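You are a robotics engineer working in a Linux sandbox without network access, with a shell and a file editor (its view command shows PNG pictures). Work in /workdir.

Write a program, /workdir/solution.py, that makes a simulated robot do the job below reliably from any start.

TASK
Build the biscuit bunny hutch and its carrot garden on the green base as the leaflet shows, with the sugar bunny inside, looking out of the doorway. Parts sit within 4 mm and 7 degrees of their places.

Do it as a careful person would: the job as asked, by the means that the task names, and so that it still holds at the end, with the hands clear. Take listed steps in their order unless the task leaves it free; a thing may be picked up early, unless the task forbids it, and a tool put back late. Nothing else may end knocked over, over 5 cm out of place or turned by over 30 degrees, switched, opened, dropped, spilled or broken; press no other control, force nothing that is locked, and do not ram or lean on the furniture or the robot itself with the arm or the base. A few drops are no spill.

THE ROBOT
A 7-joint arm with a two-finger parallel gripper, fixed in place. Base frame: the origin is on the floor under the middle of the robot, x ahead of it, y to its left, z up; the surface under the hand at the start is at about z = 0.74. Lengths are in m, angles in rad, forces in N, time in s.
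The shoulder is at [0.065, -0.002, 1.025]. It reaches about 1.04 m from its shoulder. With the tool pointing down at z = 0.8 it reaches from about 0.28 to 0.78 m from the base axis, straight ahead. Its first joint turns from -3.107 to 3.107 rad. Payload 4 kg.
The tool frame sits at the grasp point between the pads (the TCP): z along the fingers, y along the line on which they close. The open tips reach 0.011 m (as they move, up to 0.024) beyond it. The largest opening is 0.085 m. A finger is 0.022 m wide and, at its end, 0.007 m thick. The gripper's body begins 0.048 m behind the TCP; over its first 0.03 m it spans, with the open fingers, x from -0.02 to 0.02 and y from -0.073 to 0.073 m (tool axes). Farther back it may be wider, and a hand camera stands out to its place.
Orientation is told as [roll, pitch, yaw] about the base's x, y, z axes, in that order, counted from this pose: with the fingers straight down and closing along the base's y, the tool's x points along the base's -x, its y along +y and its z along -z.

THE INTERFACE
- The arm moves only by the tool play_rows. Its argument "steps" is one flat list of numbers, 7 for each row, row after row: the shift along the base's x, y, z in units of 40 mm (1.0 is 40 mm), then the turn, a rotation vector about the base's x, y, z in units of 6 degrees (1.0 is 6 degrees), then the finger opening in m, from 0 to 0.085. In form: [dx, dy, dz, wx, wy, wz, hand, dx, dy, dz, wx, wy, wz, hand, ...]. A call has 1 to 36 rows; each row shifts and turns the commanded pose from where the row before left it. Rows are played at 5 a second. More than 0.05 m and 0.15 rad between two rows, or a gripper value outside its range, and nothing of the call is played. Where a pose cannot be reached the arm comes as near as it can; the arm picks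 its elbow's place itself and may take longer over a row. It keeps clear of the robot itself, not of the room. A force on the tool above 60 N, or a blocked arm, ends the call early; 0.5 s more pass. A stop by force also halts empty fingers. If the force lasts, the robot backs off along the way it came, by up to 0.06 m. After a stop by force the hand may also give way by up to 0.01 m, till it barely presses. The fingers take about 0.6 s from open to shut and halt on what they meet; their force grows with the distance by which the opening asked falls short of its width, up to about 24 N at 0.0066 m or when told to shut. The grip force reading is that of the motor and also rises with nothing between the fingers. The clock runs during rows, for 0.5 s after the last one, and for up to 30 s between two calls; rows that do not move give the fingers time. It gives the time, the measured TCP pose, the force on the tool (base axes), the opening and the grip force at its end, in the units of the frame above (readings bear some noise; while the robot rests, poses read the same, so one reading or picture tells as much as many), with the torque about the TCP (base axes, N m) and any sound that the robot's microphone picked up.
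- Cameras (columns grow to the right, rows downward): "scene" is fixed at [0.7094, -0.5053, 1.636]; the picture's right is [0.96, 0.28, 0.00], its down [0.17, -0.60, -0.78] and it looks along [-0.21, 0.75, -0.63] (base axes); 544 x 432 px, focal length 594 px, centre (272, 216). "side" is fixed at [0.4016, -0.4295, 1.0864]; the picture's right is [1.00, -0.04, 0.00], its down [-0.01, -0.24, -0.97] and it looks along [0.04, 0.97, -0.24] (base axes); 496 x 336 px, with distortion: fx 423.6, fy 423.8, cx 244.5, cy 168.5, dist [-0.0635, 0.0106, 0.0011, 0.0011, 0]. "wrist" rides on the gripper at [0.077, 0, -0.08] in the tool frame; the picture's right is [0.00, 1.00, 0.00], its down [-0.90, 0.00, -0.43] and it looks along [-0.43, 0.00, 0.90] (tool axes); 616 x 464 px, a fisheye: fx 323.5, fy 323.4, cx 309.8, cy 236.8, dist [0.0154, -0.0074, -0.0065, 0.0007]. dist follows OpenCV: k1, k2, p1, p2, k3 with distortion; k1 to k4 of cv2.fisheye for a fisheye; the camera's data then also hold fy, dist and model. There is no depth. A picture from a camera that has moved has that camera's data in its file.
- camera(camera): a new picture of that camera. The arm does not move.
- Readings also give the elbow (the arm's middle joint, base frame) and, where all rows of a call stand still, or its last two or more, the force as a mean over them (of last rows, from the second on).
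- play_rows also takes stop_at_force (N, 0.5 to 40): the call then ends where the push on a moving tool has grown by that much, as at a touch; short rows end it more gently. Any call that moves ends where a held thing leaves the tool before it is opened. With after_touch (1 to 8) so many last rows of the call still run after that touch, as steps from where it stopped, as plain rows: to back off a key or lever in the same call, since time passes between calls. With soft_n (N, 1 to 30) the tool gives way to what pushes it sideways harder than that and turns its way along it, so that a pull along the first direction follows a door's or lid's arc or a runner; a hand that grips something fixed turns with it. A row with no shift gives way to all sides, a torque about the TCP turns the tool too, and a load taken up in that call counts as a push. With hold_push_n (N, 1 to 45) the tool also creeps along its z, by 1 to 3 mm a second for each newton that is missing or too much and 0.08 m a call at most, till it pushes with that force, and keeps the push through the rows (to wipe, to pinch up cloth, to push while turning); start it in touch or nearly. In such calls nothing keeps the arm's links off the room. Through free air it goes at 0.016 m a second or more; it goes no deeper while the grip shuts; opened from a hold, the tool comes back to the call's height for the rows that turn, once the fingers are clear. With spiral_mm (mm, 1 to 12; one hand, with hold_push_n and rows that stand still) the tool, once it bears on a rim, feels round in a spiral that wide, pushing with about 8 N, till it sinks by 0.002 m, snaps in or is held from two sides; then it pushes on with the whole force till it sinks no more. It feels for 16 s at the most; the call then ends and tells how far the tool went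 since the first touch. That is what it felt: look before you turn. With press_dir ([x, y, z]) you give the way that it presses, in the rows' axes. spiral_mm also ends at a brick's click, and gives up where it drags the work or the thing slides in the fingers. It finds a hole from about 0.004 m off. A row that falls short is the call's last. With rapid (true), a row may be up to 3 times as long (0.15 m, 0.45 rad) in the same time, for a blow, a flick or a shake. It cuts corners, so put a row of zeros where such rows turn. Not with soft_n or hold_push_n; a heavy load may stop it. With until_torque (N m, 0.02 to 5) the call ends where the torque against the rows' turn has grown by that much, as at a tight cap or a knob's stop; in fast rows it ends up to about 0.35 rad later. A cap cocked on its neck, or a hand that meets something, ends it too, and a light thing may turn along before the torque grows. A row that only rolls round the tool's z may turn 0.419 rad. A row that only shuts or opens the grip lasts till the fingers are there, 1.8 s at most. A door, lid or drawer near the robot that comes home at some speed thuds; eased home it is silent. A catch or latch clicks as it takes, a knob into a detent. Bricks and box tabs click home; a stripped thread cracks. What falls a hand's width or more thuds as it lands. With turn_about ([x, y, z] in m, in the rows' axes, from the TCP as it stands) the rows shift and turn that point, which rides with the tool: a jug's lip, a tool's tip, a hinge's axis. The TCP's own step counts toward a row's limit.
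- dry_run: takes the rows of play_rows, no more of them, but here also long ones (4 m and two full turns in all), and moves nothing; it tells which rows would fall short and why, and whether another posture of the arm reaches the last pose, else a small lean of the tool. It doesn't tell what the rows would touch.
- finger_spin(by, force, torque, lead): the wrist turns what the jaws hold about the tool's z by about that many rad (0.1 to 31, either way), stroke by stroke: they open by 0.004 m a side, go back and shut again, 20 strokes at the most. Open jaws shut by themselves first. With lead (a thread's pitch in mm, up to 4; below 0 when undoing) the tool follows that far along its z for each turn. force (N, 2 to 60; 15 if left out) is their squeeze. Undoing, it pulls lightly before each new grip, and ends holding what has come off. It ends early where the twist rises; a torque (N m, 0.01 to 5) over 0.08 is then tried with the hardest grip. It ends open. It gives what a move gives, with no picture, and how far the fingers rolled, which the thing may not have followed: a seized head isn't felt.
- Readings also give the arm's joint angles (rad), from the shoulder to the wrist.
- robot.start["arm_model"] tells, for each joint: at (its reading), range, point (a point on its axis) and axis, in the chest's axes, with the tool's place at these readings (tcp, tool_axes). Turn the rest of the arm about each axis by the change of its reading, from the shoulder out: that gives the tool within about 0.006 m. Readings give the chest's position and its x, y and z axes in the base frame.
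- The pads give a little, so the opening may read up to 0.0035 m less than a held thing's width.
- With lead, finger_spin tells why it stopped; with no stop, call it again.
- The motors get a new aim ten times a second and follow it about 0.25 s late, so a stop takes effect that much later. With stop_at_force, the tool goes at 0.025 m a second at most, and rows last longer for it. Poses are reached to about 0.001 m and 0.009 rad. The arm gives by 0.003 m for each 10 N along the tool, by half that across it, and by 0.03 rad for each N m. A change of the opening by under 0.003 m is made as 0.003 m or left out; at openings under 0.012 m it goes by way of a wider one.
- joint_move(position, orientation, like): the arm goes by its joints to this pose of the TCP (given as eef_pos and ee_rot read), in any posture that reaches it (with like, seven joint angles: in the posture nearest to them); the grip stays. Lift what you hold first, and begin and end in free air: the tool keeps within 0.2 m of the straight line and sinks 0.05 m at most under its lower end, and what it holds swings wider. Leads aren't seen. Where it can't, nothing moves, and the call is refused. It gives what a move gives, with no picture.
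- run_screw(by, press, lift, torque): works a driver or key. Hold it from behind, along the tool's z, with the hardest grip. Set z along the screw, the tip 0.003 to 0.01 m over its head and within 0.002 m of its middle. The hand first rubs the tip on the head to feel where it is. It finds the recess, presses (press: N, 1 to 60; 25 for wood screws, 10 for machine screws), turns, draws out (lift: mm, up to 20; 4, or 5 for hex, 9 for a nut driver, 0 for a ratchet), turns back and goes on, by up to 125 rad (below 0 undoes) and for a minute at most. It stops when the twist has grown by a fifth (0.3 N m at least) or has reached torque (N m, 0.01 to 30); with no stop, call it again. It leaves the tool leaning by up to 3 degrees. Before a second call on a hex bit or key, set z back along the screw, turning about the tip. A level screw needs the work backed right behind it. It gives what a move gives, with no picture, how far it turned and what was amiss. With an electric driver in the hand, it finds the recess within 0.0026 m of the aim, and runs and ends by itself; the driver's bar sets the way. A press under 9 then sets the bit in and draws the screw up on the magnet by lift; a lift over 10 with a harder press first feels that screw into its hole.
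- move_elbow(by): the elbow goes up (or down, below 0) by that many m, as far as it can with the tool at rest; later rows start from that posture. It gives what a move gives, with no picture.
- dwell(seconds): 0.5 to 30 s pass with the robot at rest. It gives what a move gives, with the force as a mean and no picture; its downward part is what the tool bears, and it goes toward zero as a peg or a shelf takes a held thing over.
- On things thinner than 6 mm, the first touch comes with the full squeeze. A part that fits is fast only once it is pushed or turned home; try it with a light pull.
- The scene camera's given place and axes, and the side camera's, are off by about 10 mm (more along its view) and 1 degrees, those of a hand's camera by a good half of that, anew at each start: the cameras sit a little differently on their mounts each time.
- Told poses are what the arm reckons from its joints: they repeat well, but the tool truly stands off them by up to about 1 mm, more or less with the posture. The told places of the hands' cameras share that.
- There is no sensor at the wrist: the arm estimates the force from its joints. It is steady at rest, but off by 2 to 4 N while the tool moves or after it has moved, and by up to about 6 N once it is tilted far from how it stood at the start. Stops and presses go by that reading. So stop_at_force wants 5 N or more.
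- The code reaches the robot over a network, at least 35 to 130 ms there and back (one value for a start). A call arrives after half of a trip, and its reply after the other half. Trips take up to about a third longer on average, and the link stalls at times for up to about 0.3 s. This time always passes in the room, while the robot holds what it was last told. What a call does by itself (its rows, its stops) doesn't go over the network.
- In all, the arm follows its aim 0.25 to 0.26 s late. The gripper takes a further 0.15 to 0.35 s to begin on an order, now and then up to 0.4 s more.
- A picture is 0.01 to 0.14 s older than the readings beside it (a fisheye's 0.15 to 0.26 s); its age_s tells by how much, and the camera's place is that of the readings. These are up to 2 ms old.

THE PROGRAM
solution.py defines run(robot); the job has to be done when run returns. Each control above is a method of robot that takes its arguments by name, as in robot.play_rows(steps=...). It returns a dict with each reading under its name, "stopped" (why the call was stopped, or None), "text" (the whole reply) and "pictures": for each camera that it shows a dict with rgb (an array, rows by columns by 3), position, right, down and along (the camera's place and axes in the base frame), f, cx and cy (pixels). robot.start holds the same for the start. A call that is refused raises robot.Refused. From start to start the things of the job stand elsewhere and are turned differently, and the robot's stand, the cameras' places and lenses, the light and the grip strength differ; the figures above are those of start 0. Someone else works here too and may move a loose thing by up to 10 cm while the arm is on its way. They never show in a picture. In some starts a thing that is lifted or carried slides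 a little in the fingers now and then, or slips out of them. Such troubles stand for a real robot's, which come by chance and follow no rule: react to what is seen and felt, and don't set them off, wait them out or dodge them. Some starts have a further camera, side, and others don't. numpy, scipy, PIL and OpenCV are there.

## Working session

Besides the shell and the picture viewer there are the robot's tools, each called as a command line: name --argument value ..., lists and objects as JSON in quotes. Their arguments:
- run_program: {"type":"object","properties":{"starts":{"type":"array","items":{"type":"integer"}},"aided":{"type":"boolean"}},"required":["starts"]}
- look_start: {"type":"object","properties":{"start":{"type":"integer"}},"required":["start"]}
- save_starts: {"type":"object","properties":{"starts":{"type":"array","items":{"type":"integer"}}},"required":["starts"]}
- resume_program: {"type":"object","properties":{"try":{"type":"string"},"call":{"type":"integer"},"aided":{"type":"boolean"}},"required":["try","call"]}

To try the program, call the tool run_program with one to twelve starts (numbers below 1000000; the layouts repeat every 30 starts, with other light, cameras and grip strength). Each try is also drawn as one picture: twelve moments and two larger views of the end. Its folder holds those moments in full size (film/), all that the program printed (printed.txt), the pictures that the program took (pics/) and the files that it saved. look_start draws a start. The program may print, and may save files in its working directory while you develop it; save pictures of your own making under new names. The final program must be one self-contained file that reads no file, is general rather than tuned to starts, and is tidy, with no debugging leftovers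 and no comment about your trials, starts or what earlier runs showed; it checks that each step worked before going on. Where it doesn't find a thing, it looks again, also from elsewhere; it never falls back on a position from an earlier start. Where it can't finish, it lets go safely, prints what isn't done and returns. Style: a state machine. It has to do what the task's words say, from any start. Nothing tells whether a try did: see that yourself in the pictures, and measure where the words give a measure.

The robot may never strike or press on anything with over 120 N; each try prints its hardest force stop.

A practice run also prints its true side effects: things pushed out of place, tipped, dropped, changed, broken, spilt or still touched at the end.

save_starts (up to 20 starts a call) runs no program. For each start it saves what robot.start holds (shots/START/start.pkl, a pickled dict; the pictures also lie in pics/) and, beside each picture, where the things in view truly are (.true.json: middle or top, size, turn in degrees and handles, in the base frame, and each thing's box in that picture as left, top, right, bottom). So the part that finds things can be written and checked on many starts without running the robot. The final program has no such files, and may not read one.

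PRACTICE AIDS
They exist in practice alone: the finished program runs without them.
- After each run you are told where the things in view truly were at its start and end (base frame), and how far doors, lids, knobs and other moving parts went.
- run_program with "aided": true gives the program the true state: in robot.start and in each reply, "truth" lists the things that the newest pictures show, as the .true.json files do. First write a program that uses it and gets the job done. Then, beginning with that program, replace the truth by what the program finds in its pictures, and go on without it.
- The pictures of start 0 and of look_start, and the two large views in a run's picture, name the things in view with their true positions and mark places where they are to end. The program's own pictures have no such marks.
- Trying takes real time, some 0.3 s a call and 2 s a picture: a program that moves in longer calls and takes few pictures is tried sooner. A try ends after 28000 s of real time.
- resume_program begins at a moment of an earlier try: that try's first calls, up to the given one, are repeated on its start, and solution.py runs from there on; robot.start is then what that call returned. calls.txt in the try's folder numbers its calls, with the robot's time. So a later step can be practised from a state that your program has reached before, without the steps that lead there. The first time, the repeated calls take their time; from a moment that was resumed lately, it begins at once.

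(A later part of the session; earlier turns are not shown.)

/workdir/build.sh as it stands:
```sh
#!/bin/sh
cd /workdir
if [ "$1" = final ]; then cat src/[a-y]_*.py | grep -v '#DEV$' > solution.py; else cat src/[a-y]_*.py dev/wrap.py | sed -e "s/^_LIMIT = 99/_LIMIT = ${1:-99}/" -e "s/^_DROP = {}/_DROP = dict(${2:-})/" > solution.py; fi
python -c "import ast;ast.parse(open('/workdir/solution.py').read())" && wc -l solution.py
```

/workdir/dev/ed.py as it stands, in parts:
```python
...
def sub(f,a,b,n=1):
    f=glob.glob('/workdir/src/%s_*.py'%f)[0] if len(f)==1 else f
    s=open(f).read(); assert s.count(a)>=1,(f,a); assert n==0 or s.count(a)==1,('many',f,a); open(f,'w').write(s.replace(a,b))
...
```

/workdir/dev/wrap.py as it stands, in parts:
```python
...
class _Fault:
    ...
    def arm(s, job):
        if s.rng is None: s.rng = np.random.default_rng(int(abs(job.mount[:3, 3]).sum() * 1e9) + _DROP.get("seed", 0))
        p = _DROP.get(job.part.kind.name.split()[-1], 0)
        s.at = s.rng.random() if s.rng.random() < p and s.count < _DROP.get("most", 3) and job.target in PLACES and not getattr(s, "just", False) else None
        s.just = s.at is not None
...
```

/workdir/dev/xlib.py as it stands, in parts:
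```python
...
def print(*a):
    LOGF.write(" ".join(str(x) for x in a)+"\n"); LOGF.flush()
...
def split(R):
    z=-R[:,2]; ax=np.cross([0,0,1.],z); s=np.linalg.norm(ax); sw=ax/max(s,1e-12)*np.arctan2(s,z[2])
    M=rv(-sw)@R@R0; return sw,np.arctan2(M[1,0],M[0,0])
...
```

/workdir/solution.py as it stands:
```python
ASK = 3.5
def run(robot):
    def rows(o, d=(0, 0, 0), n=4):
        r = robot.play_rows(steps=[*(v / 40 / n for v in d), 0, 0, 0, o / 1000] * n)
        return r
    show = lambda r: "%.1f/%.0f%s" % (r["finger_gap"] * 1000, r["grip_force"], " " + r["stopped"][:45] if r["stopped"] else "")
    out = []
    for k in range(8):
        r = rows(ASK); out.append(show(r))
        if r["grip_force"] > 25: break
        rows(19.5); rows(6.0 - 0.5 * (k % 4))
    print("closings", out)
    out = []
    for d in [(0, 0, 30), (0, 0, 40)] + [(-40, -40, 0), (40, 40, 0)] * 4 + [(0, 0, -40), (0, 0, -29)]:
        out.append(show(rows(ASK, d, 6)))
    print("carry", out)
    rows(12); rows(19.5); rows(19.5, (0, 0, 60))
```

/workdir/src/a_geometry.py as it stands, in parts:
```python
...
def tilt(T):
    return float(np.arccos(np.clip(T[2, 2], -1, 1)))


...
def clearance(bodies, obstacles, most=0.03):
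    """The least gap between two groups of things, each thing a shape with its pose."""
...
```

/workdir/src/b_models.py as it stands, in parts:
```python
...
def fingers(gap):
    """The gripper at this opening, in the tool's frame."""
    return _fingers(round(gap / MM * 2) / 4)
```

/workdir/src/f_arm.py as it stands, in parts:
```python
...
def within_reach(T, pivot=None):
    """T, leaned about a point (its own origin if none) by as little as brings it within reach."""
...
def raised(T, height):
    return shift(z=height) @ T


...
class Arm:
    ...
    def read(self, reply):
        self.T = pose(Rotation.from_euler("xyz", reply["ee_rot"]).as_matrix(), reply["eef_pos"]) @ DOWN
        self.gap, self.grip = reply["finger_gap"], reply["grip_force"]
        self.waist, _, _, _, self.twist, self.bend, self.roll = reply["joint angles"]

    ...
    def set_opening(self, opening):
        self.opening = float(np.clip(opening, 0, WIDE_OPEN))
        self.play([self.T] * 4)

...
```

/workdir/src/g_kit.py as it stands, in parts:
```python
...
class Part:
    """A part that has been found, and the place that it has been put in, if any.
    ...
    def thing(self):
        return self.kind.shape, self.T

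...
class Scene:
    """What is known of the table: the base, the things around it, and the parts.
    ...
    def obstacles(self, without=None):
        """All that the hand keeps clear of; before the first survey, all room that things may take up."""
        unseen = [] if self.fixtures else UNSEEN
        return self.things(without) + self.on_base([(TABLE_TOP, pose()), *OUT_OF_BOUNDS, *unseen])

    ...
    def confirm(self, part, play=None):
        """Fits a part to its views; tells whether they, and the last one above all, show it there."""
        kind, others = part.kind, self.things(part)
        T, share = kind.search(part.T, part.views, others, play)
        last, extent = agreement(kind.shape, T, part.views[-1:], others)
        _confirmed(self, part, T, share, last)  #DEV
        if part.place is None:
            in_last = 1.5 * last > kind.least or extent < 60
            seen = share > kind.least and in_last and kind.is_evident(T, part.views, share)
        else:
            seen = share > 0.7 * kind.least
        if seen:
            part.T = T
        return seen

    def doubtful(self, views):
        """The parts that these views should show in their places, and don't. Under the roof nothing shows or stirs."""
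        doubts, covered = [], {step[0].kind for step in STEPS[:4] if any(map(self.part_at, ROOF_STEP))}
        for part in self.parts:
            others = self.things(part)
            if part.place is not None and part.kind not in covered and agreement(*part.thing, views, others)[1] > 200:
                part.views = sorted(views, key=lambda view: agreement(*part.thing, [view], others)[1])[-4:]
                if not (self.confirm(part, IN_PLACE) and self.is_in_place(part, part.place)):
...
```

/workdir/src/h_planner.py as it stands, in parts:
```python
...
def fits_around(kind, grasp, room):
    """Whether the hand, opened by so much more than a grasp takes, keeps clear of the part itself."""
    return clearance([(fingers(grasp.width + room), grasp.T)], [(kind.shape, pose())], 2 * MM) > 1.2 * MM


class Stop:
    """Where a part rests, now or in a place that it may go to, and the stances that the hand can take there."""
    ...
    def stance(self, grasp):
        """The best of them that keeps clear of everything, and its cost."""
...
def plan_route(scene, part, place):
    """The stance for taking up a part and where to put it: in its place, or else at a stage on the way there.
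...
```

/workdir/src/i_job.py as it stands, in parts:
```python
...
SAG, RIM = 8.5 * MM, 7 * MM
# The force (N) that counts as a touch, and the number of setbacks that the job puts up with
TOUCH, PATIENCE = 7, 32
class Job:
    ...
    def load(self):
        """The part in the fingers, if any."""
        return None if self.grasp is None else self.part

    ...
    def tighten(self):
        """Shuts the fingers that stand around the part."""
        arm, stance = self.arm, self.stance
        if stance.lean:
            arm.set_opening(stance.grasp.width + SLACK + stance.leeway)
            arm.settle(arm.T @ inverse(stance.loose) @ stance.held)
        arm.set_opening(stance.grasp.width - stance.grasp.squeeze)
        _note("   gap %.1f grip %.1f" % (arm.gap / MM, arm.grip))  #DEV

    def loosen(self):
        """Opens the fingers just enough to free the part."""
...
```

```bash
cd /workdir && ./build.sh final && md5sum solution.py && cat >> dev/notes_grip.txt <<'E'
058: asked 3.5 at full: dent to 4.0, not broken, but gable fell out mid-carry (as with 4.1 in 056). Wider targets trade break for drop -> KEEP v4 closing. solution.py = v4 again.
E
python - <<'E'
import glob,re,collections
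P=collections.Counter(); D=collections.Counter()
for f in sorted(glob.glob('/workdir/runs/01[59]*/dev.txt')+glob.glob('/workdir/runs/0[235]*/dev.txt')):
    t=open(f).read()
    if 'FORCED' in t: continue
    k=None; L=t.split('\n')
    for i,l in enumerate(L):
        m=re.match(r'locate (.*?) \[',l)
        if m: k=m.group(1)
        if l.startswith('pick'): P[k]+=1
        if 'STOP' in l and 'left' in l:
            D[k]+=1
            if 'gable' in k:
                nxt=[x for x in L[i:] if 'fit  gable' in x or 'locate' in x]
                j=next((n for n,x in enumerate(nxt) if x.startswith('locate '+k)),None)
                print(f.split('/')[-2],k,l[5:34], nxt[j+1][-40:] if j is not None and j+1<len(nxt) else None, 'STUCK' if 'gable cannot be taken' in t else '')
print({k:(D[k],P[k]) for k in P})
E
cat src/h_planner.py
```

```text
2461 solution.py
8fdaf536edc2074804d683cf742faf6b  solution.py
015_start123 window gable STOP 182 stopped in row 7: th None 
023_start256 window gable STOP 80 stopped in row 6: the .6 -0.4  0.4] err [0. 1. 0.] y-0 t13/12  STUCK
055_start7 window gable STOP 109 stopped in row 32: t 0.2 -0.3  0.2] err [0. 0. 0.] y0 t10/10  
056_start356 doorway gable STOP 157 stopped in row 4: th -0.3  0. ] err [ 0.  0. -2.] y-0 t89/90  STUCK
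{'sugar bunny': (2, 63), 'window gable': (3, 48), 'biscuit wall': (3, 88), 'doorway gable': (1, 39), 'biscuit roof': (2, 50), 'wafer roll': (0, 23), 'marzipan carrot': (3, 91), 'sugar fence': (1, 60)}


# ---------------------------------------------------------------------------------------------
# Planning: grasps, ways and points of view
# ---------------------------------------------------------------------------------------------

APPROACH_ROOM, RELEASE_ROOM, SLACK = 13 * MM, 8 * MM, 5.5 * MM
FAIR_COST, STAGE_COST, DETOUR = 6.0, 4.0, 0.07
# How a roof that is not the right way up may be set down, in degrees about its x and y
ROOF_LEANS = np.array([(35, 0), (65, 0), (0, 45), (160, 0)])
# Set down at this lean, the bunny rocks onto its foot by itself
BUNNY_LEAN = 20 * DEG


def strain(T):
    """A cost for how awkwardly the arm holds a pose."""
    span, bend, roll = posture(T)
    slant = np.pi - tilt(T)
    return (slant / 2 + slant ** 2 + 2 * max(0, abs(roll) - 2.4) + 4 * max(0, 0.3 - bend)
            + 15 * max(0, span - 0.715, 0.35 - span))


class Stance:
    """How the hand stands at a part that has pose T; its cost is inf if it can't.

    held: the tool while it holds the part. At the end of the arm's reach it leans about the part's foot.
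    loose: the tool with the part free between the fingers; it leans about the finger tips instead.
    clear: the tool drawn back till the tips are past the part.
    leeway: how much wider the fingers stand around a panel that leans away from them in its slot.
    """

    def __init__(self, kind, T, grasp, room, cost=0.0):
        self.kind, self.T, self.grasp, self.room, self.cost = kind, T, grasp, room, np.inf
        self.held = self.loose = ideal = T @ grasp.T
        self.lean = self.leeway = 0.0
        if ideal[2, 2] > -0.45 or self.opening > WIDE_OPEN:
            return
        tips = carry(ideal, (0, 0, tip_reach(grasp.width)))
        if not reachable(ideal):
            rocked = abs(lean_of(T)) if is_slotted(kind, T) else 0.0
            self.held = leaned(ideal, T[:3, 3], 10 * DEG + rocked)
            self.loose = leaned(ideal, tips, 13 * DEG + 1.4 * rocked)
            if self.held is None or self.loose is None or not reachable(self.held):
                return
            self.lean, askew = (length(offset(ideal, tool)[3:]) for tool in (self.held, self.loose))
            self.leeway = 70 * MM * max(0.0, askew - 13 * DEG)
        back = ((tips - carry(T, kind.shape.corners)) @ ideal[:3, 2]).max() + 15 * MM
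        self.clear = within_reach(self.loose @ shift(z=-np.clip(back, 45 * MM, 65 * MM)))
        if reachable(self.clear):
            self.cost = cost + strain(self.held) + 9 * self.lean

    @property
    def opening(self):
        return self.grasp.width + self.room + self.leeway

    def moved(self, move):
        """The same stance after a small move of the part."""
        stance = Stance(self.kind, move @ self.T, self.grasp, self.room)
        if stance.cost == np.inf:
            tools = self.held, self.loose, self.clear
            stance.held, stance.loose, stance.clear = (within_reach(move @ T) for T in tools)
            stance.lean, stance.leeway = self.lean, self.leeway
        return stance

    def lifted(self, height):
        """The tool with the part raised straight up."""
        return within_reach(raised(self.held, height), self.T[:3, 3] + height * UP)

    def crowding(self, obstacles):
        """A cost for how near the hand comes to other things; inf if it would touch one."""
        poses = [self.loose, *line(self.loose, self.clear, 25 * MM), self.lifted(20 * MM)]
        ground, others = ([thing for thing in obstacles if thing[0].flat == flat] for flat in (True, False))
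        jaws = [(fingers(self.grasp.width), self.held)] + [(fingers(self.opening), T) for T in poses]
        cost = 0.0
        for bodies, things, least, ample in (
                (jaws, ground, 0.4 * MM, 3 * MM), (jaws, others, 0.7 * MM, 8 * MM),
                ([(WRIST, T) for T in poses], obstacles + [(self.kind.shape, self.T)], 6 * MM, 20 * MM)):
            gap = clearance(bodies, things, ample)
            if gap < least:
                return np.inf
            cost += (ample / gap - 1) / 3
        return cost


@lru_cache(maxsize=None)
def fits_around(kind, grasp, room):
    """Whether the hand, opened by so much more than a grasp takes, keeps clear of the part itself."""
    return clearance([(fingers(grasp.width + room), grasp.T)], [(kind.shape, pose())], 2 * MM) > 1.2 * MM


class Stop:
    """Where a part rests, now or in a place that it may go to, and the stances that the hand can take there."""

    def __init__(self, scene, part, place=None):
        self.kind, self.place, self.obstacles = part.kind, place, scene.obstacles(part)
        self.options, self.best, self.bumps = {}, {}, part.bumps if place is None else []
        T = part.T if place is None else scene.goal(place)
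        if self.kind.is_round and tilt(T) > 10 * DEG:
            T = T @ turn(z=upper_side(T))
        # Where the fingers need the room, a small part is let go a little high.
        drops = (0, 2, 4) if place in PLACES and self.kind in (BUNNIES, CARROTS) else (0,)
        self.poses = [(drop / 5, raised(T, drop * MM) @ twin) for drop in drops for twin in self.kind.twins]
        self.rooms = [(0, APPROACH_ROOM), (1 / 3, RELEASE_ROOM)] if place is None else [(0, RELEASE_ROOM)]

    def within_reach(self, grasp):
        """The stances with a grasp that the arm can reach, the cheapest first."""
        if grasp not in self.options:
            poses = [(cost + 2 * sum(bump @ T[:3, :3] @ grasp.T[:3, 2] > 0.95 for bump in self.bumps), T)
                     for cost, T in self.poses if T[2, :3] @ grasp.T[:3, 2] < -0.45]
            stances = [Stance(self.kind, T, grasp, room, cost + more) for cost, T in poses for more, room in self.rooms]
            self.options[grasp] = sorted((s for s in stances if s.cost < np.inf), key=lambda stance: stance.cost)
        return self.options[grasp]

    def stance(self, grasp):
        """The best of them that keeps clear of everything, and its cost."""
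        if grasp not in self.best:
            best = None, np.inf
            for stance in self.within_reach(grasp):
                if stance.cost < best[1] and fits_around(self.kind, grasp, stance.room):
                    cost = stance.cost + stance.crowding(self.obstacles)
                    best = min(best, (stance, cost), key=lambda entry: entry[1])
            self.best[grasp] = best
        return self.best[grasp]


def link(start, end, limit=np.inf):
    """The best stance for taking a part from one stop to another, and the whole cost, if that is under the limit."""
    best = None
    for grasp in start.kind.grasps:
        if grasp.cost < limit and start.within_reach(grasp) and end.within_reach(grasp):
            if grasp.cost + start.within_reach(grasp)[0].cost + end.within_reach(grasp)[0].cost < limit:
                stance, cost = start.stance(grasp)
                if grasp.cost + cost < limit and grasp.cost + cost + end.stance(grasp)[1] < limit:
                    best, limit = stance, grasp.cost + cost + end.stance(grasp)[1]
    return best, limit


def best_pair(scene, parts, places):
    """The part and the place to go on with, and a stance for taking it there directly if there is one.

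    A part that is in a place already comes first. Of those that lie askew, small ones go early, while there is
    room to bring them in aslant, and panels go last.
    """
    best, limit = None, np.inf
    for (rank, place), part in itertools.product(enumerate(places), parts):
        there = length(part.centre - part.kind.centre(scene.goal(place))) < 12 * MM
        bias = rank / 2 - 40 * there + part.is_askew * (12 if part.kind in PANEL_KINDS else -12)
        stance, cost = link(Stop(scene, part), Stop(scene, part, place), min(10, limit - bias))
        if bias + cost < limit - 1e-9:
            best, limit = (part, place, stance), bias + cost
    return best


def free_spots(scene, part, count=3):
    """Points on the table or the tray, in the base's frame, that have the most room around them."""
    things = [(shape, inverse(scene.base) @ T) for shape, T in scene.things(part)]
    points = np.array([(u, v, 0) for u in np.arange(-0.33, 0.37, 0.015) for v in np.arange(-0.2, 0.06, 0.015)])
    room = np.full(len(points), 0.1)
    for shape, T in things:
        if shape is TRAY.shape:
            beyond = (np.abs(carry(inverse(T), points)) - shape.high)[:, :2].max(1)
            points[beyond < 0, 2] = shape.high[2]
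            room = np.minimum(room, 3 * (np.abs(beyond) - part.kind.shape.radius) + 0.04)
        else:
            corners = carry(T, shape.corners)[:, :2]
            sides = ConvexHull(corners).equations
            room = np.minimum(room, (points[:, :2] @ sides[:, :2].T + sides[:, 2]).max(1))
    distance = np.linalg.norm(carry(scene.base, points)[:, :2], axis=1)
    merit = room - np.abs(distance - 0.55) / 4 - np.maximum(BRINK - points[:, 1], 0)
    spots = []
    for i in np.argsort(-merit):
        if len(spots) < count and room[i] > part.kind.shape.radius + 6 * MM:
            if all(length(points[i] - spot) > 0.08 for spot in spots):
                spots.append(points[i])
    return spots


def stages(scene, part):
    """Stops at which a part may be set down on its way, to be taken up with another grasp."""
    kind = part.kind
    places = [slot for slot in SPARE_SLOTS if slot.kind is kind
              and not lies_within(carry(scene.goal(slot), (0, 0, 20 * MM)), scene.things(part))]
    side = 90 * DEG if kind in PANEL_KINDS else upper_side(part.T)
    slope = np.clip(tilt(part.T), 90 * DEG, 100 * DEG) if kind is BUNNIES else 90 * DEG
    lying = turn(y=-slope) @ turn(z=-side)
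    leaning = turn(y=-BUNNY_LEAN) @ turn(z=-side)
    rests = [lying] + {BUNNIES: [pose(), leaning], FENCES: [pose()], WALLS: [turn(y=90 * DEG)]}.get(kind, [])
    if kind is ROOFS:
        rests = [pose()] + [turn(*lean * DEG) for lean in ROOF_LEANS if tilt(part.T) > 50 * DEG]
    for spot, rest in itertools.product(free_spots(scene, part), rests):
        rest = shift(*-carry(rest, kind.shape.middle)[:2], -carry(rest, kind.shape.corners)[:, 2].min()) @ rest
        places += [Place("a free spot", kind, spot / MM, 0, turn(z=yaw * DEG) @ rest) for yaw in range(0, 360, 45)]
    return [Stop(scene, part, place) for place in places]


def plan_route(scene, part, place):
    """The stance for taking up a part and where to put it: in its place, or else at a stage on the way there.

    With no place given any stage will do. Both are None if there is no route.
    A stage costs more for each time that it has led nowhere.
    """
    def onward_cost(stop):
        if goal is None:
            return 0
        if part.kind is ROOFS and tilt(stop.place.T) < 90 * DEG:
            # Set down on an edge with its knob up, a roof lies down flat by itself.
            return 2 + 2 * tilt(stop.place.T)
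        if part.kind is BUNNIES and np.isclose(tilt(stop.place.T), BUNNY_LEAN):
            return 1
        return link(stop, goal, cost - STAGE_COST)[1]

    start = Stop(scene, part)
    goal = place and Stop(scene, part, place)
    stance, cost = link(start, goal) if goal else (None, np.inf)
    best = (stance, place) if stance else (None, None)
    if cost < FAIR_COST or not any(start.stance(grasp)[0] for grasp in part.kind.grasps):
        return best
    others = stages(scene, part)
    toll = {stop: STAGE_COST * (1 + scene.visits(stop.place)) for stop in others}
    rest = {stop: toll[stop] + onward_cost(stop) for stop in others}
    onward = sorted((stop for stop in others if rest[stop] < np.inf), key=rest.get)
    for stop in onward:
        stance, first = link(start, stop, cost - rest[stop])
        if stance:
            best, cost = (stance, stop.place), first + rest[stop]
    for stop in others if cost == np.inf else ():
        stance, first = link(start, stop, cost - STAGE_COST - toll[stop])
        for then in onward if stance else ():
            linked, second = link(stop, then, cost - first - toll[stop] - rest[then])
            if linked:
                best, cost = (stance, stop.place), first + toll[stop] + second + rest[then]
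    return best


def in_the_way(scene, part, place):
    """A part nearby that can be moved, and without which there would be a route for this one."""
    for other in sorted(scene.parts, key=lambda other: length(other.centre - part.centre))[1:4]:
        if other.place is None and plan_route(scene.without(other), part, place)[0]:
            if plan_route(scene, other, None)[0]:
                return other
    return None


def plan_way(start, roll, goal, shapes, obstacles, detours):
    """Poses from start to goal along which the shapes (each with its pose on the tool) keep clear.

    The detours tell, for both ends, how far the way may swing toward the robot.
    """
    def gap(poses):
        return clearance([(shape, T @ mount) for T in poses for shape, mount in shapes], obstacles, 0.02)

    ample = min(0.018, gap([start]) - MM, gap([goal]) - MM)
    top, best = max(start[2, 3], goal[2, 3]), (0.0, None)
    rises, paces = (0, 0.03, 0.06, 0.1, 0.15, 0.2), ((0, 1), (0, 0.3), (0.7, 1))
    for rise, inward, pace in itertools.product(rises, ((0, 0), detours), paces):
        A, B = (within_reach(shift(*-detour * unit([*T[:2, 3], 0]) + UP * (top + rise - T[2, 3])) @ T)
                for T, detour in zip((start, goal), inward))
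        up, down = line(start, A, 0.025), line(B, goal, 0.025)
        across = [within_reach(T) for T in sweep_to(A, B, roll, pace)]
        way = up + across + down
        if all(abs(posture(T)[1]) < 2.05 for T in way):
            middle = gap(across)
            if middle > min(best[0], 0.018):
                whole = gap([T for P, Q in zip(way, way[1:]) for T in line(P, Q, 0.015, 0.07)])
                if middle >= 0.018 and whole >= ample:
                    return way
                best = max(best, (whole, way), key=lambda entry: entry[0])
    return best[1]


def has_room(scene, T):
    """Whether the arm can bring the open hand to a pose, well clear of everything."""
    return reachable(T) and clearance([(fingers(WIDE_OPEN), T), (WRIST, T)], scene.obstacles(), 0.02) > 0.018


def plan_overview(scene, point, bearing, slant, distance):
    """A tool pose that sees a point toward a bearing, from at least a distance; None if there is none."""
    ray = ray_toward(bearing, slant)
    poses = (looking_at(point, ray, bearing, distance + more) for more in np.arange(0, 0.16, 0.03))
    return next((T for T in poses if has_room(scene, T)), None)


def plan_view(scene, point, bearings, roll, nearest=0.17):
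    """A tool pose that sees a point closely, looking toward about one of the bearings; None if there is none."""
    options = []
    for bearing, turned, slant, more, facing in itertools.product(
            bearings, (0, -25, 25), (40, 25), (0, 0.05, 0.11), range(0, 360, 30)):
        ray = ray_toward(bearing + turned * DEG, slant * DEG)
        T = looking_at(point, ray, bearing + facing * DEG, nearest + more)
        bent = np.arccos(min(1, (T @ CAMERA)[:3, 2] @ ray))
        cost = strain(T) + abs(posture(T)[2] - roll) / 6 + abs(turned) / 60 + (40 - slant) / 40 + 6 * more + 2 * bent
        options.append((cost, T))
    free = (T for _, T in sorted(options, key=lambda option: option[0]) if has_room(scene, T))
    around = [thing for thing in scene.things() if not lies_within(point, [thing])]
    fallback = None
    for T in itertools.islice(free, 40):
        eye = (T @ CAMERA)[:3, 3]
        if not hidden(eye, point[None], around).any():
            return T
        if fallback is None and not hidden(eye, point[None], scene.fixtures).any():
            fallback = T
    return fallback
```

```bash
cd /workdir && export OMP_NUM_THREADS=1 && cat dev/dv.py | head -50; cat > dev/t99.py <<'E'
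# why a flat doorway gable cannot be taken
import sys,pickle,collections; sys.path.insert(0,'/workdir')
from solution import *
d=pickle.load(open('/workdir/runs/056_start356/calls.pkl','rb'))
s=next(s for s in d['snaps'] if s['state']=='approach' and s['call']>=199)
sc=Scene(s['base']); K={k.name:k for k in PART_KINDS}
sc.fixtures=[(FIXTURE_KINDS[i].shape,T) for i,T in s['fixtures']]
for n,T,p in s['parts']:
    q=Part(K[n],T); q.place=None if p is None else PLACES[p]; sc.parts.append(q)
part=sc.parts[s['part']]; place=PLACES[s['place']]
np.set_printoptions(precision=3,suppress=True,linewidth=150); print(part.kind.name,part.T)
a,b=Stop(sc,part),Stop(sc,part,place)
for g in part.kind.grasps:
    if g.width<.01: continue
    ap=g.T[:3,2]
    w=a.within_reach(g)
    info=''
    if w:
        st=w[0]; obs=a.obstacles; ground=[t for t in obs if t[0].flat]
        info='slant %.0f fits %s ground %.1f/%.1f'%(180-tilt(st.held)/DEG,fits_around(part.kind,g,st.room),clearance([(fingers(g.width),st.held)],ground,.01)/MM,clearance([(fingers(st.opening),st.loose)],ground,.01)/MM)
    print((g.T[:3,3]/MM).round(0),ap.round(1),len(w),info,'start %.1f'%a.stance(g)[1],'end',len(b.within_reach(g)),'%.1f'%b.stance(g)[1])
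E
python dev/t99.py
```

```text
import glob,pickle,sys,time,json
for _f in sorted(glob.glob('/workdir/src/[a-y]_*.py')): exec(compile(open(_f).read(),_f,'exec'))
from PIL import Image,ImageDraw
np.set_printoptions(linewidth=200,precision=2,suppress=True)
def loadlog(run,tags=None):
    L=pickle.load(open(f'/workdir/runs/{run}/log.pkl','rb'))
    w=np.median([View(l['pic']).white for l in L[:13] if l['cam']=='wrist'],0)
    V=[]
    for l in L:
        v=View(l['pic'],w,[(fingers(l['gap']),pose(l['R'],l['p']))]) if l['cam']=='wrist' else View(l['pic']); v.tool=pose(l['R'],l['p']) if l['cam']=='wrist' else None; v.tag=l['tag']; v.truth=l['truth']; v.rgb=l['pic']['rgb']; V.append(v)
    return V
def tpose(t,z=None):
    return shift(t['centre'][0],t['centre'][1],t['foot_top_z'][0] if z is None else z)@turn(z=t['yaw']*DEG)
def draw(view,items,others=(),sc=4,pad=14,size=None,gain=1.0,meas=True,full=False):
    O=[Outline(s,T,view,others) for s,T in items]
    allp=np.vstack([view.project(carry(T,s.corners)) for s,T in items])
    lo=np.maximum(allp.min(0)-pad,0).astype(int); hi=np.minimum(allp.max(0)+pad,view.size).astype(int)
    if full or (hi<=lo+4).any(): lo=np.array([0,0]);hi=view.size
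    if size: sc=size/max(hi-lo)
    im=Image.fromarray(np.clip(view.image*210*gain,0,255).astype(np.uint8)).crop((*lo,*hi)).resize(tuple(((hi-lo)*sc).astype(int)),Image.BICUBIC); d=ImageDraw.Draw(im)
    for o in O:
        if not len(o.span): continue
        uv=(view.project(o.points)-lo+0.5)*sc; m,s=o.measure(2)
        for (x,y),mm,ss in zip(uv,m,s):
            d.rectangle([x-.8,y-.8,x+.8,y+.8],fill=(0,255,255) if (ss>0.3 and abs(mm)<1.3) or not meas else (0,0,255))
    return im
def tile(ims,f,cols=3):
    w=max(i.size[0] for i in ims);h=max(i.size[1] for i in ims);W=Image.new('RGB',(w*cols,h*((len(ims)+cols-1)//cols)))
    for j,im in enumerate(ims): W.paste(im,((j%cols)*w,(j//cols)*h))
    W.save('/workdir/view/'+f)
def calibrated(run,n=13):
    V=loadlog(run); t=[t for t in V[0].truth if t['name']=='garden base'][0]; T,M=calibrate(tpose(t),V[:n])
    for v in V[n:]:
        if v.tool is not None: v.T=v.told@M
    return V,T,M
def rect(view,T,xr,yr,res=0.12,grid=10,y=0,gain=1.0,plane='xz'):
    xs=np.arange(xr[0],xr[1],res); ys=np.arange(yr[1],yr[0],-res); X,Y=np.meshgrid(xs,ys)
    P=np.stack([X,0*X+y,Y] if plane=='xz' else [X,Y,0*X+y],-1)*MM; uv=view.project(carry(T,P)).astype(np.float32)
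    im=cv2.remap(view.rgb,uv[...,0],uv[...,1],cv2.INTER_CUBIC); im=Image.fromarray(np.clip(im*1.5*gain,0,255).astype(np.uint8)); d=ImageDraw.Draw(im)
    for x in np.arange(np.ceil(xr[0]/grid),xr[1]/grid)*grid:
        d.text(((x-xr[0])/res-6,0),'%d'%x,fill=(255,255,0))
        for y in np.arange(np.ceil(yr[0]/grid),yr[1]/grid)*grid:
            a,b=(x-xr[0])/res,(yr[1]-y)/res; d.line([a-2,b,a+2,b],fill=(0,255,255)); d.line([a,b-2,a,b+2],fill=(0,255,255))
    for y in np.arange(np.ceil(yr[0]/grid),yr[1]/grid)*grid: d.text((0,(yr[1]-y)/res-5),'%d'%y,fill=(255,255,0))
    return im
def tf(V,name):
    out=[]
    for v in V:
        for t in (v.truth or []):
            if t['name']==name and not any(t['centre']==u['centre'] for u in out): out.append(t)
doorway gable [[ 0.253  0.008 -0.968  0.274]
 [-0.967  0.024 -0.252  0.649]
 [ 0.021  1.     0.014  0.754]
 [ 0.     0.     0.     1.   ]]
[31. 23. 39.] [-0.  -0.8 -0.6] 2 slant 39 fits True ground -0.6/0.2 start inf end 1 5.4
[ 31. -23.  39.] [ 0.   0.8 -0.6] 2 slant 39 fits True ground -1.7/-0.9 start inf end 0 inf
[31. 22. 43.] [-0.  -0.6 -0.8] 2 slant 49 fits True ground -0.6/0.1 start inf end 1 3.8
[ 31. -22.  43.] [ 0.   0.6 -0.8] 2 slant 49 fits True ground -1.8/-1.1 start inf end 0 inf
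[31. 24. 35.] [-0.  -0.9 -0.5] 2 slant 29 fits True ground -0.6/0.4 start inf end 1 8.0
[ 31. -24.  35.] [ 0.   0.9 -0.5] 2 slant 29 fits True ground -1.7/-0.8 start inf end 0 inf
[31. 24. 31.] [-0.  -0.9 -0.3] 2 slant 19 fits True ground -0.6/0.4 start inf end 0 inf
[ 31. -24.  31.] [ 0.   0.9 -0.3] 2 slant 19 fits True ground -1.7/-0.7 start inf end 0 inf
[-31.  23.  39.] [-0.  -0.8 -0.6] 2 slant 39 fits True ground -1.7/-0.9 start inf end 1 5.6
[-31. -23.  39.] [ 0.   0.8 -0.6] 2 slant 39 fits True ground -0.6/0.2 start inf end 0 inf
[-31.  22.  43.] [-0.  -0.6 -0.8] 2 slant 49 fits True ground -1.8/-1.1 start inf end 1 3.8
[-31. -22.  43.] [ 0.   0.6 -0.8] 2 slant 49 fits True ground -0.6/0.1 start inf end 1 4.3
[-31.  24.  35.] [-0.  -0.9 -0.5] 2 slant 29 fits True ground -1.7/-0.8 start inf end 1 inf
[-31. -24.  35.] [ 0.   0.9 -0.5] 2 slant 29 fits True ground -0.6/0.4 start inf end 0 inf
[31. 22. 32.] [-0. -1. -0.] 2 slant 1 fits True ground -0.7/0.3 start inf end 0 inf
[ 31. -22.  32.] [ 0.  1. -0.] 2 slant 1 fits True ground -1.9/-0.8 start inf end 0 inf
[-31.  24.  31.] [-0.  -0.9 -0.3] 2 slant 19 fits True ground -1.7/-0.7 start inf end 0 inf
[-31. -24.  31.] [ 0.   0.9 -0.3] 2 slant 19 fits True ground -0.6/0.4 start inf end 0 inf
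[31. 24. 33.] [-0.  -0.9  0.3] 2 slant 21 fits True ground -0.6/0.4 start inf end 0 inf
[ 31. -24.  33.] [0.  0.9 0.3] 2 slant 22 fits True ground 0.4/-3.0 start inf end 0 inf
[-31.  22.  32.] [-0. -1. -0.] 2 slant 1 fits True ground -1.9/-0.8 start inf end 0 inf
[-31. -22.  32.] [ 0.  1. -0.] 2 slant 1 fits True ground -0.7/0.3 start inf end 0 inf
[31. 23. 25.] [-0.  -0.8  0.6] 0  start inf end 0 inf
[ 31. -23.  25.] [0.  0.8 0.6] 0  start inf end 0 inf
[-31.  24.  33.] [-0.  -0.9  0.3] 2 slant 22 fits True ground 0.4/-3.0 start inf end 0 inf
[-31. -24.  33.] [0.  0.9 0.3] 2 slant 21 fits True ground -0.6/0.4 start inf end 0 inf
[-31.  23.  25.] [-0.  -0.8  0.6] 0  start inf end 0 inf
[-31. -23.  25.] [0.  0.8 0.6] 0  start inf end 0 inf
```

```bash
cd /workdir && echo "056_356 stuck because fit sank the flat gable 2-3 mm into the rack top (dev/t99.py) -> fix: raise lying parts onto their support" >> dev/notes_grip.txt; grep -n "def \|^class " src/e_parts.py | head -70; grep -n -A22 "^def clearance" src/*.py; grep -n -i "sunk\|support\|ground\|resting" src/[a-e]_*.py
```

```text
15:def smooth(image, width):
19:def ring_cue(rgb):
26:def sugar_cue(rgb):
31:    def mean(image, width):
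38:class Volume:
41:    def __init__(self, frame, low, high, views, ignored=()):
61:    def scores(self, kind, T):
73:    def score_at(self, kind, T):
80:    def candidates(self, kind, rests, known):
105:def core(shape, colour, most=40):
121:def lean_of(T):
126:def upper_side(T):
131:def leaned_in_slot(T, lean):
136:def resting(shape, lean, yaws, sunk=0, spin=0):
143:class Kind:
153:    def __init__(self, name, shape, count, signs, rests, play, faintest=0.2, least=0.2, falls=(), twins=(), grasps=()):
162:    def centre(self, T):
165:    def signs_at(self, T):
168:    def refine(self, T, views, others, play=None):
181:    def search(self, T, views, others, play=None):
189:    def second_guess(self, start, fitted, views, others):
193:    def variants(self, T):
197:    def near_misses(self, T):
201:    def telltale(self, T, views):
205:    def is_evident(self, T, views, share):
210:class PanelKind(Kind):
211:    def refine(self, T, views, others, play=None):
220:    def variants(self, T):
226:    def near_misses(self, T):
231:    def spun(self, T, degrees):
236:class WallKind(PanelKind):
240:    def second_guess(self, start, fitted, views, others):
256:class FenceKind(PanelKind):
257:    def second_guess(self, start, fitted, views, others):
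265:class DoorwayKind(PanelKind):
266:    def telltale(self, T, views):
275:class RoofKind(Kind):
276:    def signs_at(self, T):
281:class RollKind(Kind):
282:    def second_guess(self, start, fitted, views, others):
287:    def near_misses(self, T):
294:class CarrotKind(Kind):
295:    def second_guess(self, start, fitted, views, others):
303:    def near_misses(self, T):
309:class BunnyKind(Kind):
310:    def refine(self, T, views, others, play=None):
316:    def search(self, T, views, others, play=None):
329:    def second_guess(self, start, fitted, views, others):
331:        def moves(most):
345:    def variants(self, T):
352:    def telltale(self, T, views):
355:    def is_evident(self, T, views, share):
361:def face_evidence(poses, views):
363:    def shown(view, points, normal):
381:def views_of(point, views, most=7):
387:def lies_within(points, things):
394:def recognise(volume, kind, count, views, known, crowd=(), hints=(), refuted=(), fallen=False):
399:    def merit(entry):
src/a_geometry.py:204:def clearance(bodies, obstacles, most=0.03):
src/a_geometry.py-205-    """The least gap between two groups of things, each thing a shape with its pose."""
src/a_geometry.py-206-    for a, A in bodies:
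src/a_geometry.py-207-        middle = carry(A, a.middle)
src/a_geometry.py-208-        for b, B in obstacles:
src/a_geometry.py-209-            local = (middle - B[:3, 3]) @ B[:3, :3]
src/a_geometry.py-210-            if length(local - np.clip(local, b.low, b.high)) - a.radius < most:
src/a_geometry.py-211-                relative = inverse(B) @ A
src/a_geometry.py-212-                most = b.gap_to(carry(relative, a.frame), most)
src/a_geometry.py-213-                most = a.gap_to(carry(inverse(relative), b.frame), most)
src/a_geometry.py-214-                if most < 0:
src/a_geometry.py-215-                    return most
src/a_geometry.py-216-    return most
src/a_geometry.py-217-
src/a_geometry.py-218-
src/a_geometry.py-219-def rectangle(x, y, width, depth):
src/a_geometry.py-220-    return [(x + i * width / 2, y + j * depth / 2) for i, j in ((-1, -1), (1, -1), (1, 1), (-1, 1))]
src/a_geometry.py-221-
src/a_geometry.py-222-
src/a_geometry.py-223-def circle(x, y, radius, sides=20):
src/a_geometry.py-224-    angles = (np.arange(sides) + 0.5) * 2 * np.pi / sides
src/a_geometry.py-225-    return np.c_[x + radius * np.cos(angles), y + radius * np.sin(angles)]
src/a_geometry.py-226-
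src/a_geometry.py:159:    """A rigid thing made of convex solids; a flat one is ground that other things rest on."""
src/e_parts.py:83:        ground = np.zeros(cells.shape[:2])
src/e_parts.py:86:                points = carry(self.plan.frame, np.dstack([cells, ground + MM]))
src/e_parts.py:87:                ground[lies_within(points, [(shape, T)])] = shape.high[2]
src/e_parts.py:90:        for level in np.unique(ground):
src/e_parts.py:91:            borne = ndimage.maximum_filter(ground == level, int(footprint / 2 / COARSE))
src/e_parts.py:136:def resting(shape, lean, yaws, sunk=0, spin=0):
src/e_parts.py:137:    """A shape's poses about a point of the ground: spun on its face, leaned, at these yaws, sunk by so many mm."""
src/e_parts.py:139:    lift = -carry(leaned, shape.corners)[:, 2].min() - sunk * MM
src/e_parts.py:147:    rests: the ways in which it usually rests, as resting() takes them; falls: those after a fall
src/e_parts.py:157:        self.rests, self.falls = ([resting(shape, *way) for way in ways] for ways in (rests, falls))
src/e_parts.py:313:        sunk = clearance([(self.shape, fitted)], [thing for thing in others if thing[0] is not BASE], MM) < -4.5 * MM
src/e_parts.py:314:        return fitted, share / 3 if sunk and play is None else share
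```

```bash
cd /workdir && sed -n 143,274p src/e_parts.py; sed -n 381,393p src/e_parts.py; sed -n 157,203p src/a_geometry.py
```

```text
class Kind:
    """A kind of thing, how it is recognised and, if it is a part, how it is held.

    signs: cues, each with the points (mm) that should show it and how far it may be missing
    rests: the ways in which it usually rests, as resting() takes them; falls: those after a fall
    play: how far (mm, degrees) the thing may be off such a rest, along and about its own axes
    faintest, least: the lowest score of its signs, and the lowest agreement of its outline
    twins: the turns after which it looks the same
    """

    def __init__(self, name, shape, count, signs, rests, play, faintest=0.2, least=0.2, falls=(), twins=(), grasps=()):
        self.name, self.shape, self.count, self.faintest, self.least = name, shape, count, faintest, least
        self.signs = [(cue, core(shape, cue) if points is None else np.multiply(points, MM), allowance)
                      for cue, points, allowance in signs]
        self.rests, self.falls = ([resting(shape, *way) for way in ways] for ways in (rests, falls))
        self.play, self.clear = np.multiply(play, MM_DEG), 1.4 * least
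        self.twins, self.is_round = twins, len(twins) > 2
        self.grasps = sorted(grasps, key=lambda grasp: grasp.cost)

    def centre(self, T):
        return carry(T, self.shape.middle)

    def signs_at(self, T):
        return self.signs

    def refine(self, T, views, others, play=None):
        """The best fitting pose near T, and the agreement of the views with it."""
        views = views_of(self.centre(T), views)
        if play is None:
            play = self.play if tilt(T) < 5 * DEG else np.maximum(self.play, LOOSE)
        if self.is_round:
            play = np.r_[play[:5], 0.1 * DEG]
        fitted = fit(self.shape, T, views, play, others, (8, 5, 3, 2))
        better = self.second_guess(T, fitted, views, others)
        if better is not fitted:
            fitted = fit(self.shape, better, views, play * np.repeat([0.5, 1], 3), others, (3, 3, 2, 2))
        return fitted, agreement(self.shape, fitted, views, others)[0]

    def search(self, T, views, others, play=None):
        """The same, for a thing that may have stirred since it was at T."""
        best = T, 0.0
        for start in self.variants(T):
            if best[1] < self.clear:
                best = max(best, self.refine(start, views, others, play), key=lambda found: found[1])
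        return best

    def second_guess(self, start, fitted, views, others):
        """A better start, for kinds whose outline can mislead a fit."""
        return fitted

    def variants(self, T):
        """The poses that a thing last known at T may well have taken by itself."""
        return [T]

    def near_misses(self, T):
        """The poses in which a thing may come to rest after a fall over its place T."""
        return self.variants(T)

    def telltale(self, T, views):
        """0 to 1: how clearly the views show what the outline alone doesn't tell."""
        return 0.0

    def is_evident(self, T, views, share):
        """Whether views from all round show enough, besides this share of the outline, to go by."""
        return True


class PanelKind(Kind):
    def refine(self, T, views, others, play=None):
        """Left to itself a panel can't rest at a slight lean: if it fits about as well upright, it is upright."""
        fitted, share = super().refine(T, views, others, play)
        if play is None and tilt(fitted) < 6 * DEG:
            upright = shift(*self.centre(fitted)) @ turn(z=heading(fitted)) @ shift(*-self.shape.middle)
            return max((fitted, 0.85 * share), super().refine(upright, views, others, PLUMB),
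                       key=lambda found: found[1])
        return fitted, share

    def variants(self, T):
        """A panel may lean to either side of its slot."""
        if tilt(T) > SLOT_LEAN:
            return [T]
        return [T] + [leaned_in_slot(T, lean * DEG) for lean in (0, -4, 4, -8, 8, -12, 12, -17, 17, -22, 22)]

    def near_misses(self, T):
        """It may also stand on a corner in its slot."""
        spun = [self.spun(T, side * degrees) for side in (-1, 1) for degrees in (12, 25, 38)]
        return self.variants(T) + [shift(z=T[2, 3] - carry(S, self.shape.corners)[:, 2].min()) @ S for S in spun]

    def spun(self, T, degrees):
        """A panel's pose after a turn within its own plane."""
        return T @ turned_about(pose(), self.shape.middle, (0, degrees * DEG, 0))


class WallKind(PanelKind):
    WINDOW = ([(x, z) for x in (-12, 0, 12) for z in range(27, 47, 3)]
              + [(x, z) for x in range(-9, 10, 3) for z in (25.3, 47.4)])

    def second_guess(self, start, fitted, views, others):
        """The outline is nearly square; the iced window tells which edge is the top."""
        poses = [fitted] + [self.spun(fitted, degrees) for degrees in (90, 180, 270)]
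        white, seen = np.zeros((2, len(poses)))
        for view, (i, T) in itertools.product(views, enumerate(poses)):
            facing = unit(view.eye - self.centre(T)) @ T[:3, 1]
            points = carry(T, [(x * MM, np.sign(facing) * 3 * MM, z * MM) for x, z in self.WINDOW])
            pixels = view.project(points)
            weights = facing ** 2 * view.sample(pixels, view.unblocked) * ~hidden(view.eye, points, others)
            red, blue = hue_of(view.sample(pixels))
            white[i] += weights @ np.clip(1.2 + blue - red, 0, 1)
            seen[i] += weights.sum()
        scores = white / (seen + 3) + (0.06, 0, 0, 0)
        return poses[scores.argmax()] if seen.min() > 5 else fitted


class FenceKind(PanelKind):
    def second_guess(self, start, fitted, views, others):
        """Only its small pickets tell the top of a fence that lies."""
        if tilt(fitted) < SLOT_LEAN:
            return fitted
        other = fit(self.shape, self.spun(fitted, 180), views, LOOSE, others, (4, 3, 2))
        return max(fitted, other, key=lambda T: agreement(self.shape, T, views, others))


class DoorwayKind(PanelKind):
    def telltale(self, T, views):
        """The pale rack shows through the doorway."""
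        points = carry(T, [(x * MM, 0, z * MM) for x in (-12, -4, 4, 12) for z in range(20, 46, 5)])
        view = max(views_of(points[0], views), key=lambda view: abs(unit(view.eye - points[0]) @ T[:3, 1])
                   / length(view.eye - points[0]), default=views[0])
        red, blue = hue_of(view.sample(view.project(points)))
        return np.mean(red - blue < 0.45)


def views_of(point, views, most=7):
    """The nearest of the views that show a point."""
    views = [view for view in views if view.sample(view.project(point[None]), view.unblocked)[0] > 0.5]
    return sorted(views, key=lambda view: length(view.eye - point))[:most]


def lies_within(points, things):
    """Whether points are in the box around one of the things."""
    margin = np.array([4, 4, 0]) * MM
    return np.any([(np.abs(carry(inverse(T), points) - shape.middle) < (shape.high - shape.low) / 2 + margin).all(-1)
                   for shape, T in things], 0)



class Shape:
    """A rigid thing made of convex solids; a flat one is ground that other things rest on."""

    def __init__(self, solids, marks=None, spacing=2 * MM, creases=True, flat=False):
        self.solids, self.marks, self.creases, self.spacing, self.flat = solids, marks, creases, spacing, flat
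        self.corners = np.vstack([s.points for s in solids])
        self.low, self.high = self.corners.min(0), self.corners.max(0)
        self.middle = (self.low + self.high) / 2
        self.radius = np.linalg.norm(self.corners - self.middle, axis=1).max()
        self.colours = np.array([s.colour for s in solids], "U8")
        self.planes = np.vstack([np.c_[s.normals, s.levels] for s in solids])
        self.first_planes = np.cumsum([0] + [len(s.levels) for s in solids[:-1]])

    @cached_property
    def edges(self):
        """Samples of the edges that lie on the outside, and the solid that each belongs to."""
        rows, owners = [], []
        for i, solid in enumerate(self.solids):
            samples = solid.edge_samples(self.spacing)
            for other in self.solids:
                if other is not solid:
                    samples = samples[other.distance(samples[:, 0]) > 0.05 * MM]
            rows.append(samples)
            owners.append(np.full(len(samples), i))
        return (*np.vstack(rows).transpose(1, 0, 2), np.concatenate(owners))

    @cached_property
    def frame(self):
        """Points along all edges: two shapes touch only if those of one enter the other."""
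        return np.vstack([self.corners] + [s.edge_samples(self.spacing)[:, 0] for s in self.solids])

    def entry(self, eye, rays):
        """For each ray, how far it runs to the shape and which solid it meets."""
        runs = np.array([s.entry(eye, rays) for s in self.solids])
        return runs.min(0), runs.argmin(0)

    def distance(self, points):
        beyond = self.planes[:, :3] @ points.T + self.planes[:, 3:]
        return np.maximum.reduceat(beyond, self.first_planes).min(0)

    def gap_to(self, points, most):
        """The distance of the nearest of the points, if it is under a limit."""
        points = points[((points > self.low - most) & (points < self.high + most)).all(1)]
        return min(most, self.distance(points).min()) if len(points) else most
```

```bash
cd /workdir && export OMP_NUM_THREADS=1 && python - <<'E'
exec(open('/workdir/dev/ed.py').read())
sub('g','''        if seen:
            part.T = T
        return seen
''','''        if seen:
            part.T = self.surfaced(kind, T)
        return seen

    def surfaced(self, kind, T):
        """A fitted pose; if it has a panel lie a little within the ground, that panel on top of the ground."""
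        if kind not in PANEL_KINDS or tilt(T) < 60 * DEG:
            return T
        depth = -clearance([(kind.shape, T)], [thing for thing in self.obstacles() if thing[0].flat], 0)
        return raised(T, depth) if depth < 5 * MM else T
''')
sub('i','''        arm.set_opening(stance.grasp.width - stance.grasp.squeeze)
''','''        arm.set_opening(stance.grasp.width - stance.grasp.squeeze)
        if arm.grip > 2 and 2 * MM < arm.gap < CRUSHED and self.part.kind in PANEL_KINDS:
            print(f"The fingers have crushed the {self.part.kind.name} to {arm.gap / MM:.1f} mm; it may be broken.")
''')
sub('i','''# The force (N) that counts''','''# A panel that the fingers press thinner than this is likely to be spoilt
CRUSHED = 3.9 * MM
# The force (N) that counts''')
E
sed -i 's/if arm.grip > 2 and 2 \* MM < arm.gap < CRUSHED and self.part.kind in PANEL_KINDS:/if self.part.kind in PANEL_KINDS and arm.grip > 2 and arm.gap < CRUSHED:/' src/i_job.py
./build.sh final; echo "v5 in src: Scene.surfaced + crush message (grip as v4); needs new unaided tries from 360" >> dev/notes_grip.txt
cat > dev/t100.py <<'E'
# lying panels in logged runs: how deep the fit sank them, and whether a route exists before and after surfacing
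import sys,pickle,glob; sys.path.insert(0,'/workdir')
from solution import *
K={k.name:k for k in PART_KINDS}
for f in sorted(glob.glob('/workdir/runs/0[235]*/calls.pkl')):
    try: d=pickle.load(open(f,'rb'))
    except Exception: continue
    n=0
    for s in d['snaps']:
        if s['state']!='approach' or s['what']!='state' or not s['parts'] or s['part'] is False or s['place'] is None: continue
        name,T,_=s['parts'][s['part']]
        if K[name] not in PANEL_KINDS or tilt(T)<60*DEG or n>=2: continue
        n+=1
        sc=Scene(s['base']); sc.fixtures=[(FIXTURE_KINDS[i].shape,F) for i,F in s['fixtures']]
        for m,P,p in s['parts']:
            q=Part(K[m],P); q.place=None if p is None else PLACES[p]; sc.parts.append(q)
        part=sc.parts[s['part']]; S=sc.surfaced(part.kind,T); rise=(S[2,3]-T[2,3])/MM
        out=[]
        for P in (T,S)[:1+(rise>0.05)]:
            part.T=P; st,to=plan_route(sc,part,PLACES[s['place']]); out.append('none' if st is None else to.name)
        print(f.split('/')[-2],s['call'],name,'tilt %.0f rise %.1f'%(tilt(T)/DEG,rise),out,flush=True)
E
timeout 550 python dev/t100.py
```

```text
2472 solution.py
020_start214 285 biscuit wall tilt 168 rise 0.0 ['a free spot']
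020_start214 318 biscuit wall tilt 168 rise 0.0 ['a free spot']
020_start227 172 biscuit wall tilt 90 rise 0.5 ['a side wall', 'a side wall']
021_start230 172 biscuit wall tilt 90 rise 0.0 ['a spare slot']
021_start231 571 sugar fence tilt 90 rise 0.0 ['a free spot']
021_start233 622 sugar fence tilt 89 rise 0.0 ['a free spot']
021_start233 661 sugar fence tilt 90 rise 0.0 ['a free spot']
021_start234 775 sugar fence tilt 86 rise 0.1 ['a free spot', 'a free spot']
021_start234 815 sugar fence tilt 86 rise 0.1 ['a free spot', 'a free spot']
022_start243 166 biscuit wall tilt 90 rise 0.0 ['a free spot']
022_start243 205 biscuit wall tilt 90 rise 0.0 ['a free spot']
022_start245 168 biscuit wall tilt 90 rise 0.0 ['a spare slot']
022_start246 176 biscuit wall tilt 90 rise 0.0 ['a free spot']
022_start246 216 biscuit wall tilt 91 rise 0.0 ['a free spot']
022_start247 950 sugar fence tilt 90 rise 0.0 ['a free spot']
022_start248 388 biscuit wall tilt 92 rise 0.0 ['a free spot']
022_start248 416 biscuit wall tilt 91 rise 0.0 ['a free spot']
022_start249 749 biscuit wall tilt 90 rise 0.0 ['a free spot']
022_start250 539 sugar fence tilt 90 rise 0.0 ['a fence']
022_start252 343 biscuit wall tilt 91 rise 1.2 ['a free spot', 'a free spot']
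022_start252 370 biscuit wall tilt 90 rise 0.0 ['a free spot']
023_start250 210 biscuit wall tilt 90 rise 0.0 ['a free spot']
023_start250 238 biscuit wall tilt 90 rise 0.1 ['a spare slot', 'a spare slot']
023_start254 593 sugar fence tilt 101 rise 0.8 ['a free spot', 'a free spot']
023_start255 175 biscuit wall tilt 109 rise 0.0 ['a free spot']
023_start255 201 biscuit wall tilt 90 rise 0.0 ['a side wall']
023_start258 509 sugar fence tilt 89 rise 0.3 ['a free spot', 'a free spot']
056_start356 200 doorway gable tilt 89 rise 3.2 ['none', 'the doorway gable']
056_start356 247 doorway gable tilt 89 rise 2.4 ['none', 'the doorway gable']
```

```bash
cd /workdir && ./build.sh 5 && sed -n 155,160p runs/056_start356/calls.txt
```

```text
2583 solution.py
155 286.9 s play_rows
156 288.9 s play_rows
157 290.3 s play_rows
158 291.8 s play_rows
159 294.2 s play_rows
160 297.0 s play_rows
```

resume_program --try "056_start356" --call 158 --aided true

```text
start 356: the program ran to its end; ended at 802 s after 196 calls; force stops 0; side effects: none; picture: runs/059_start356/film.png
truly, at the start (base frame, m): garden base middle [0.478, 0.496, 0.748], turned -49.0 degrees; window gable middle [0.327, 0.683, 0.792], turned -74.0 degrees; doorway gable middle [0.279, 0.669, 0.792], turned -74.0 degrees; biscuit wall middle [0.23, 0.656, 0.774], turned -74.0 degrees; biscuit wall middle [0.182, 0.643, 0.774], turned -74.0 degrees; sugar fence middle [0.65, 0.36, 0.763], turned -46.0 degrees; sugar fence middle [0.622, 0.334, 0.763], turned -46.0 degrees; sugar fence middle [0.595, 0.307, 0.763], turned -46.0 degrees; marzipan carrot middle [0.607, 0.146, 0.763], turned -126.0 degrees; marzipan carrot middle [0.641, 0.189, 0.763], turned 44.0 degrees; marzipan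 carrot middle [0.41, 0.317, 0.768], turned -38.0 degrees; marzipan carrot middle [0.452, 0.245, 0.763], turned 164.0 degrees; biscuit roof middle [0.153, 0.529, 0.752], turned -130.0 degrees; biscuit roof middle [0.356, 0.385, 0.757], turned 47.0 degrees; wafer roll middle [0.264, 0.458, 0.751], turned 132.0 degrees; sugar bunny middle [0.712, 0.216, 0.765], turned 81.0 degrees
truly, at the end (base frame, m): garden base middle [0.478, 0.496, 0.748], turned -49.0 degrees; window gable middle [0.468, 0.565, 0.792], turned -49.0 degrees; doorway gable middle [0.411, 0.518, 0.792], turned 131.0 degrees; biscuit wall middle [0.464, 0.512, 0.774], turned -139.0 degrees; biscuit wall middle [0.413, 0.571, 0.774], turned -139.0 degrees; sugar fence middle [0.65, 0.36, 0.763], turned -46.0 degrees; sugar fence middle [0.622, 0.334, 0.763], turned -46.0 degrees; sugar fence middle [0.595, 0.307, 0.763], turned -46.0 degrees; marzipan carrot middle [0.607, 0.146, 0.763], turned -126.0 degrees; marzipan carrot middle [0.641, 0.189, 0.763], turned 44.0 degrees; marzipan carrot middle [0.41, 0.317, 0.768], turned -38.0 degrees; marzipan carrot middle [0.452, 0.245, 0.763], turned 164.0 degrees; biscuit roof middle [0.153, 0.529, 0.752], turned -130.0 degrees; biscuit roof middle [0.356, 0.385, 0.757], turned 47.0 degrees; wafer roll middle [0.264, 0.458, 0.751], turned 132.0 degrees; sugar bunny middle [0.435, 0.538, 0.775], turned -49.0 degrees
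```

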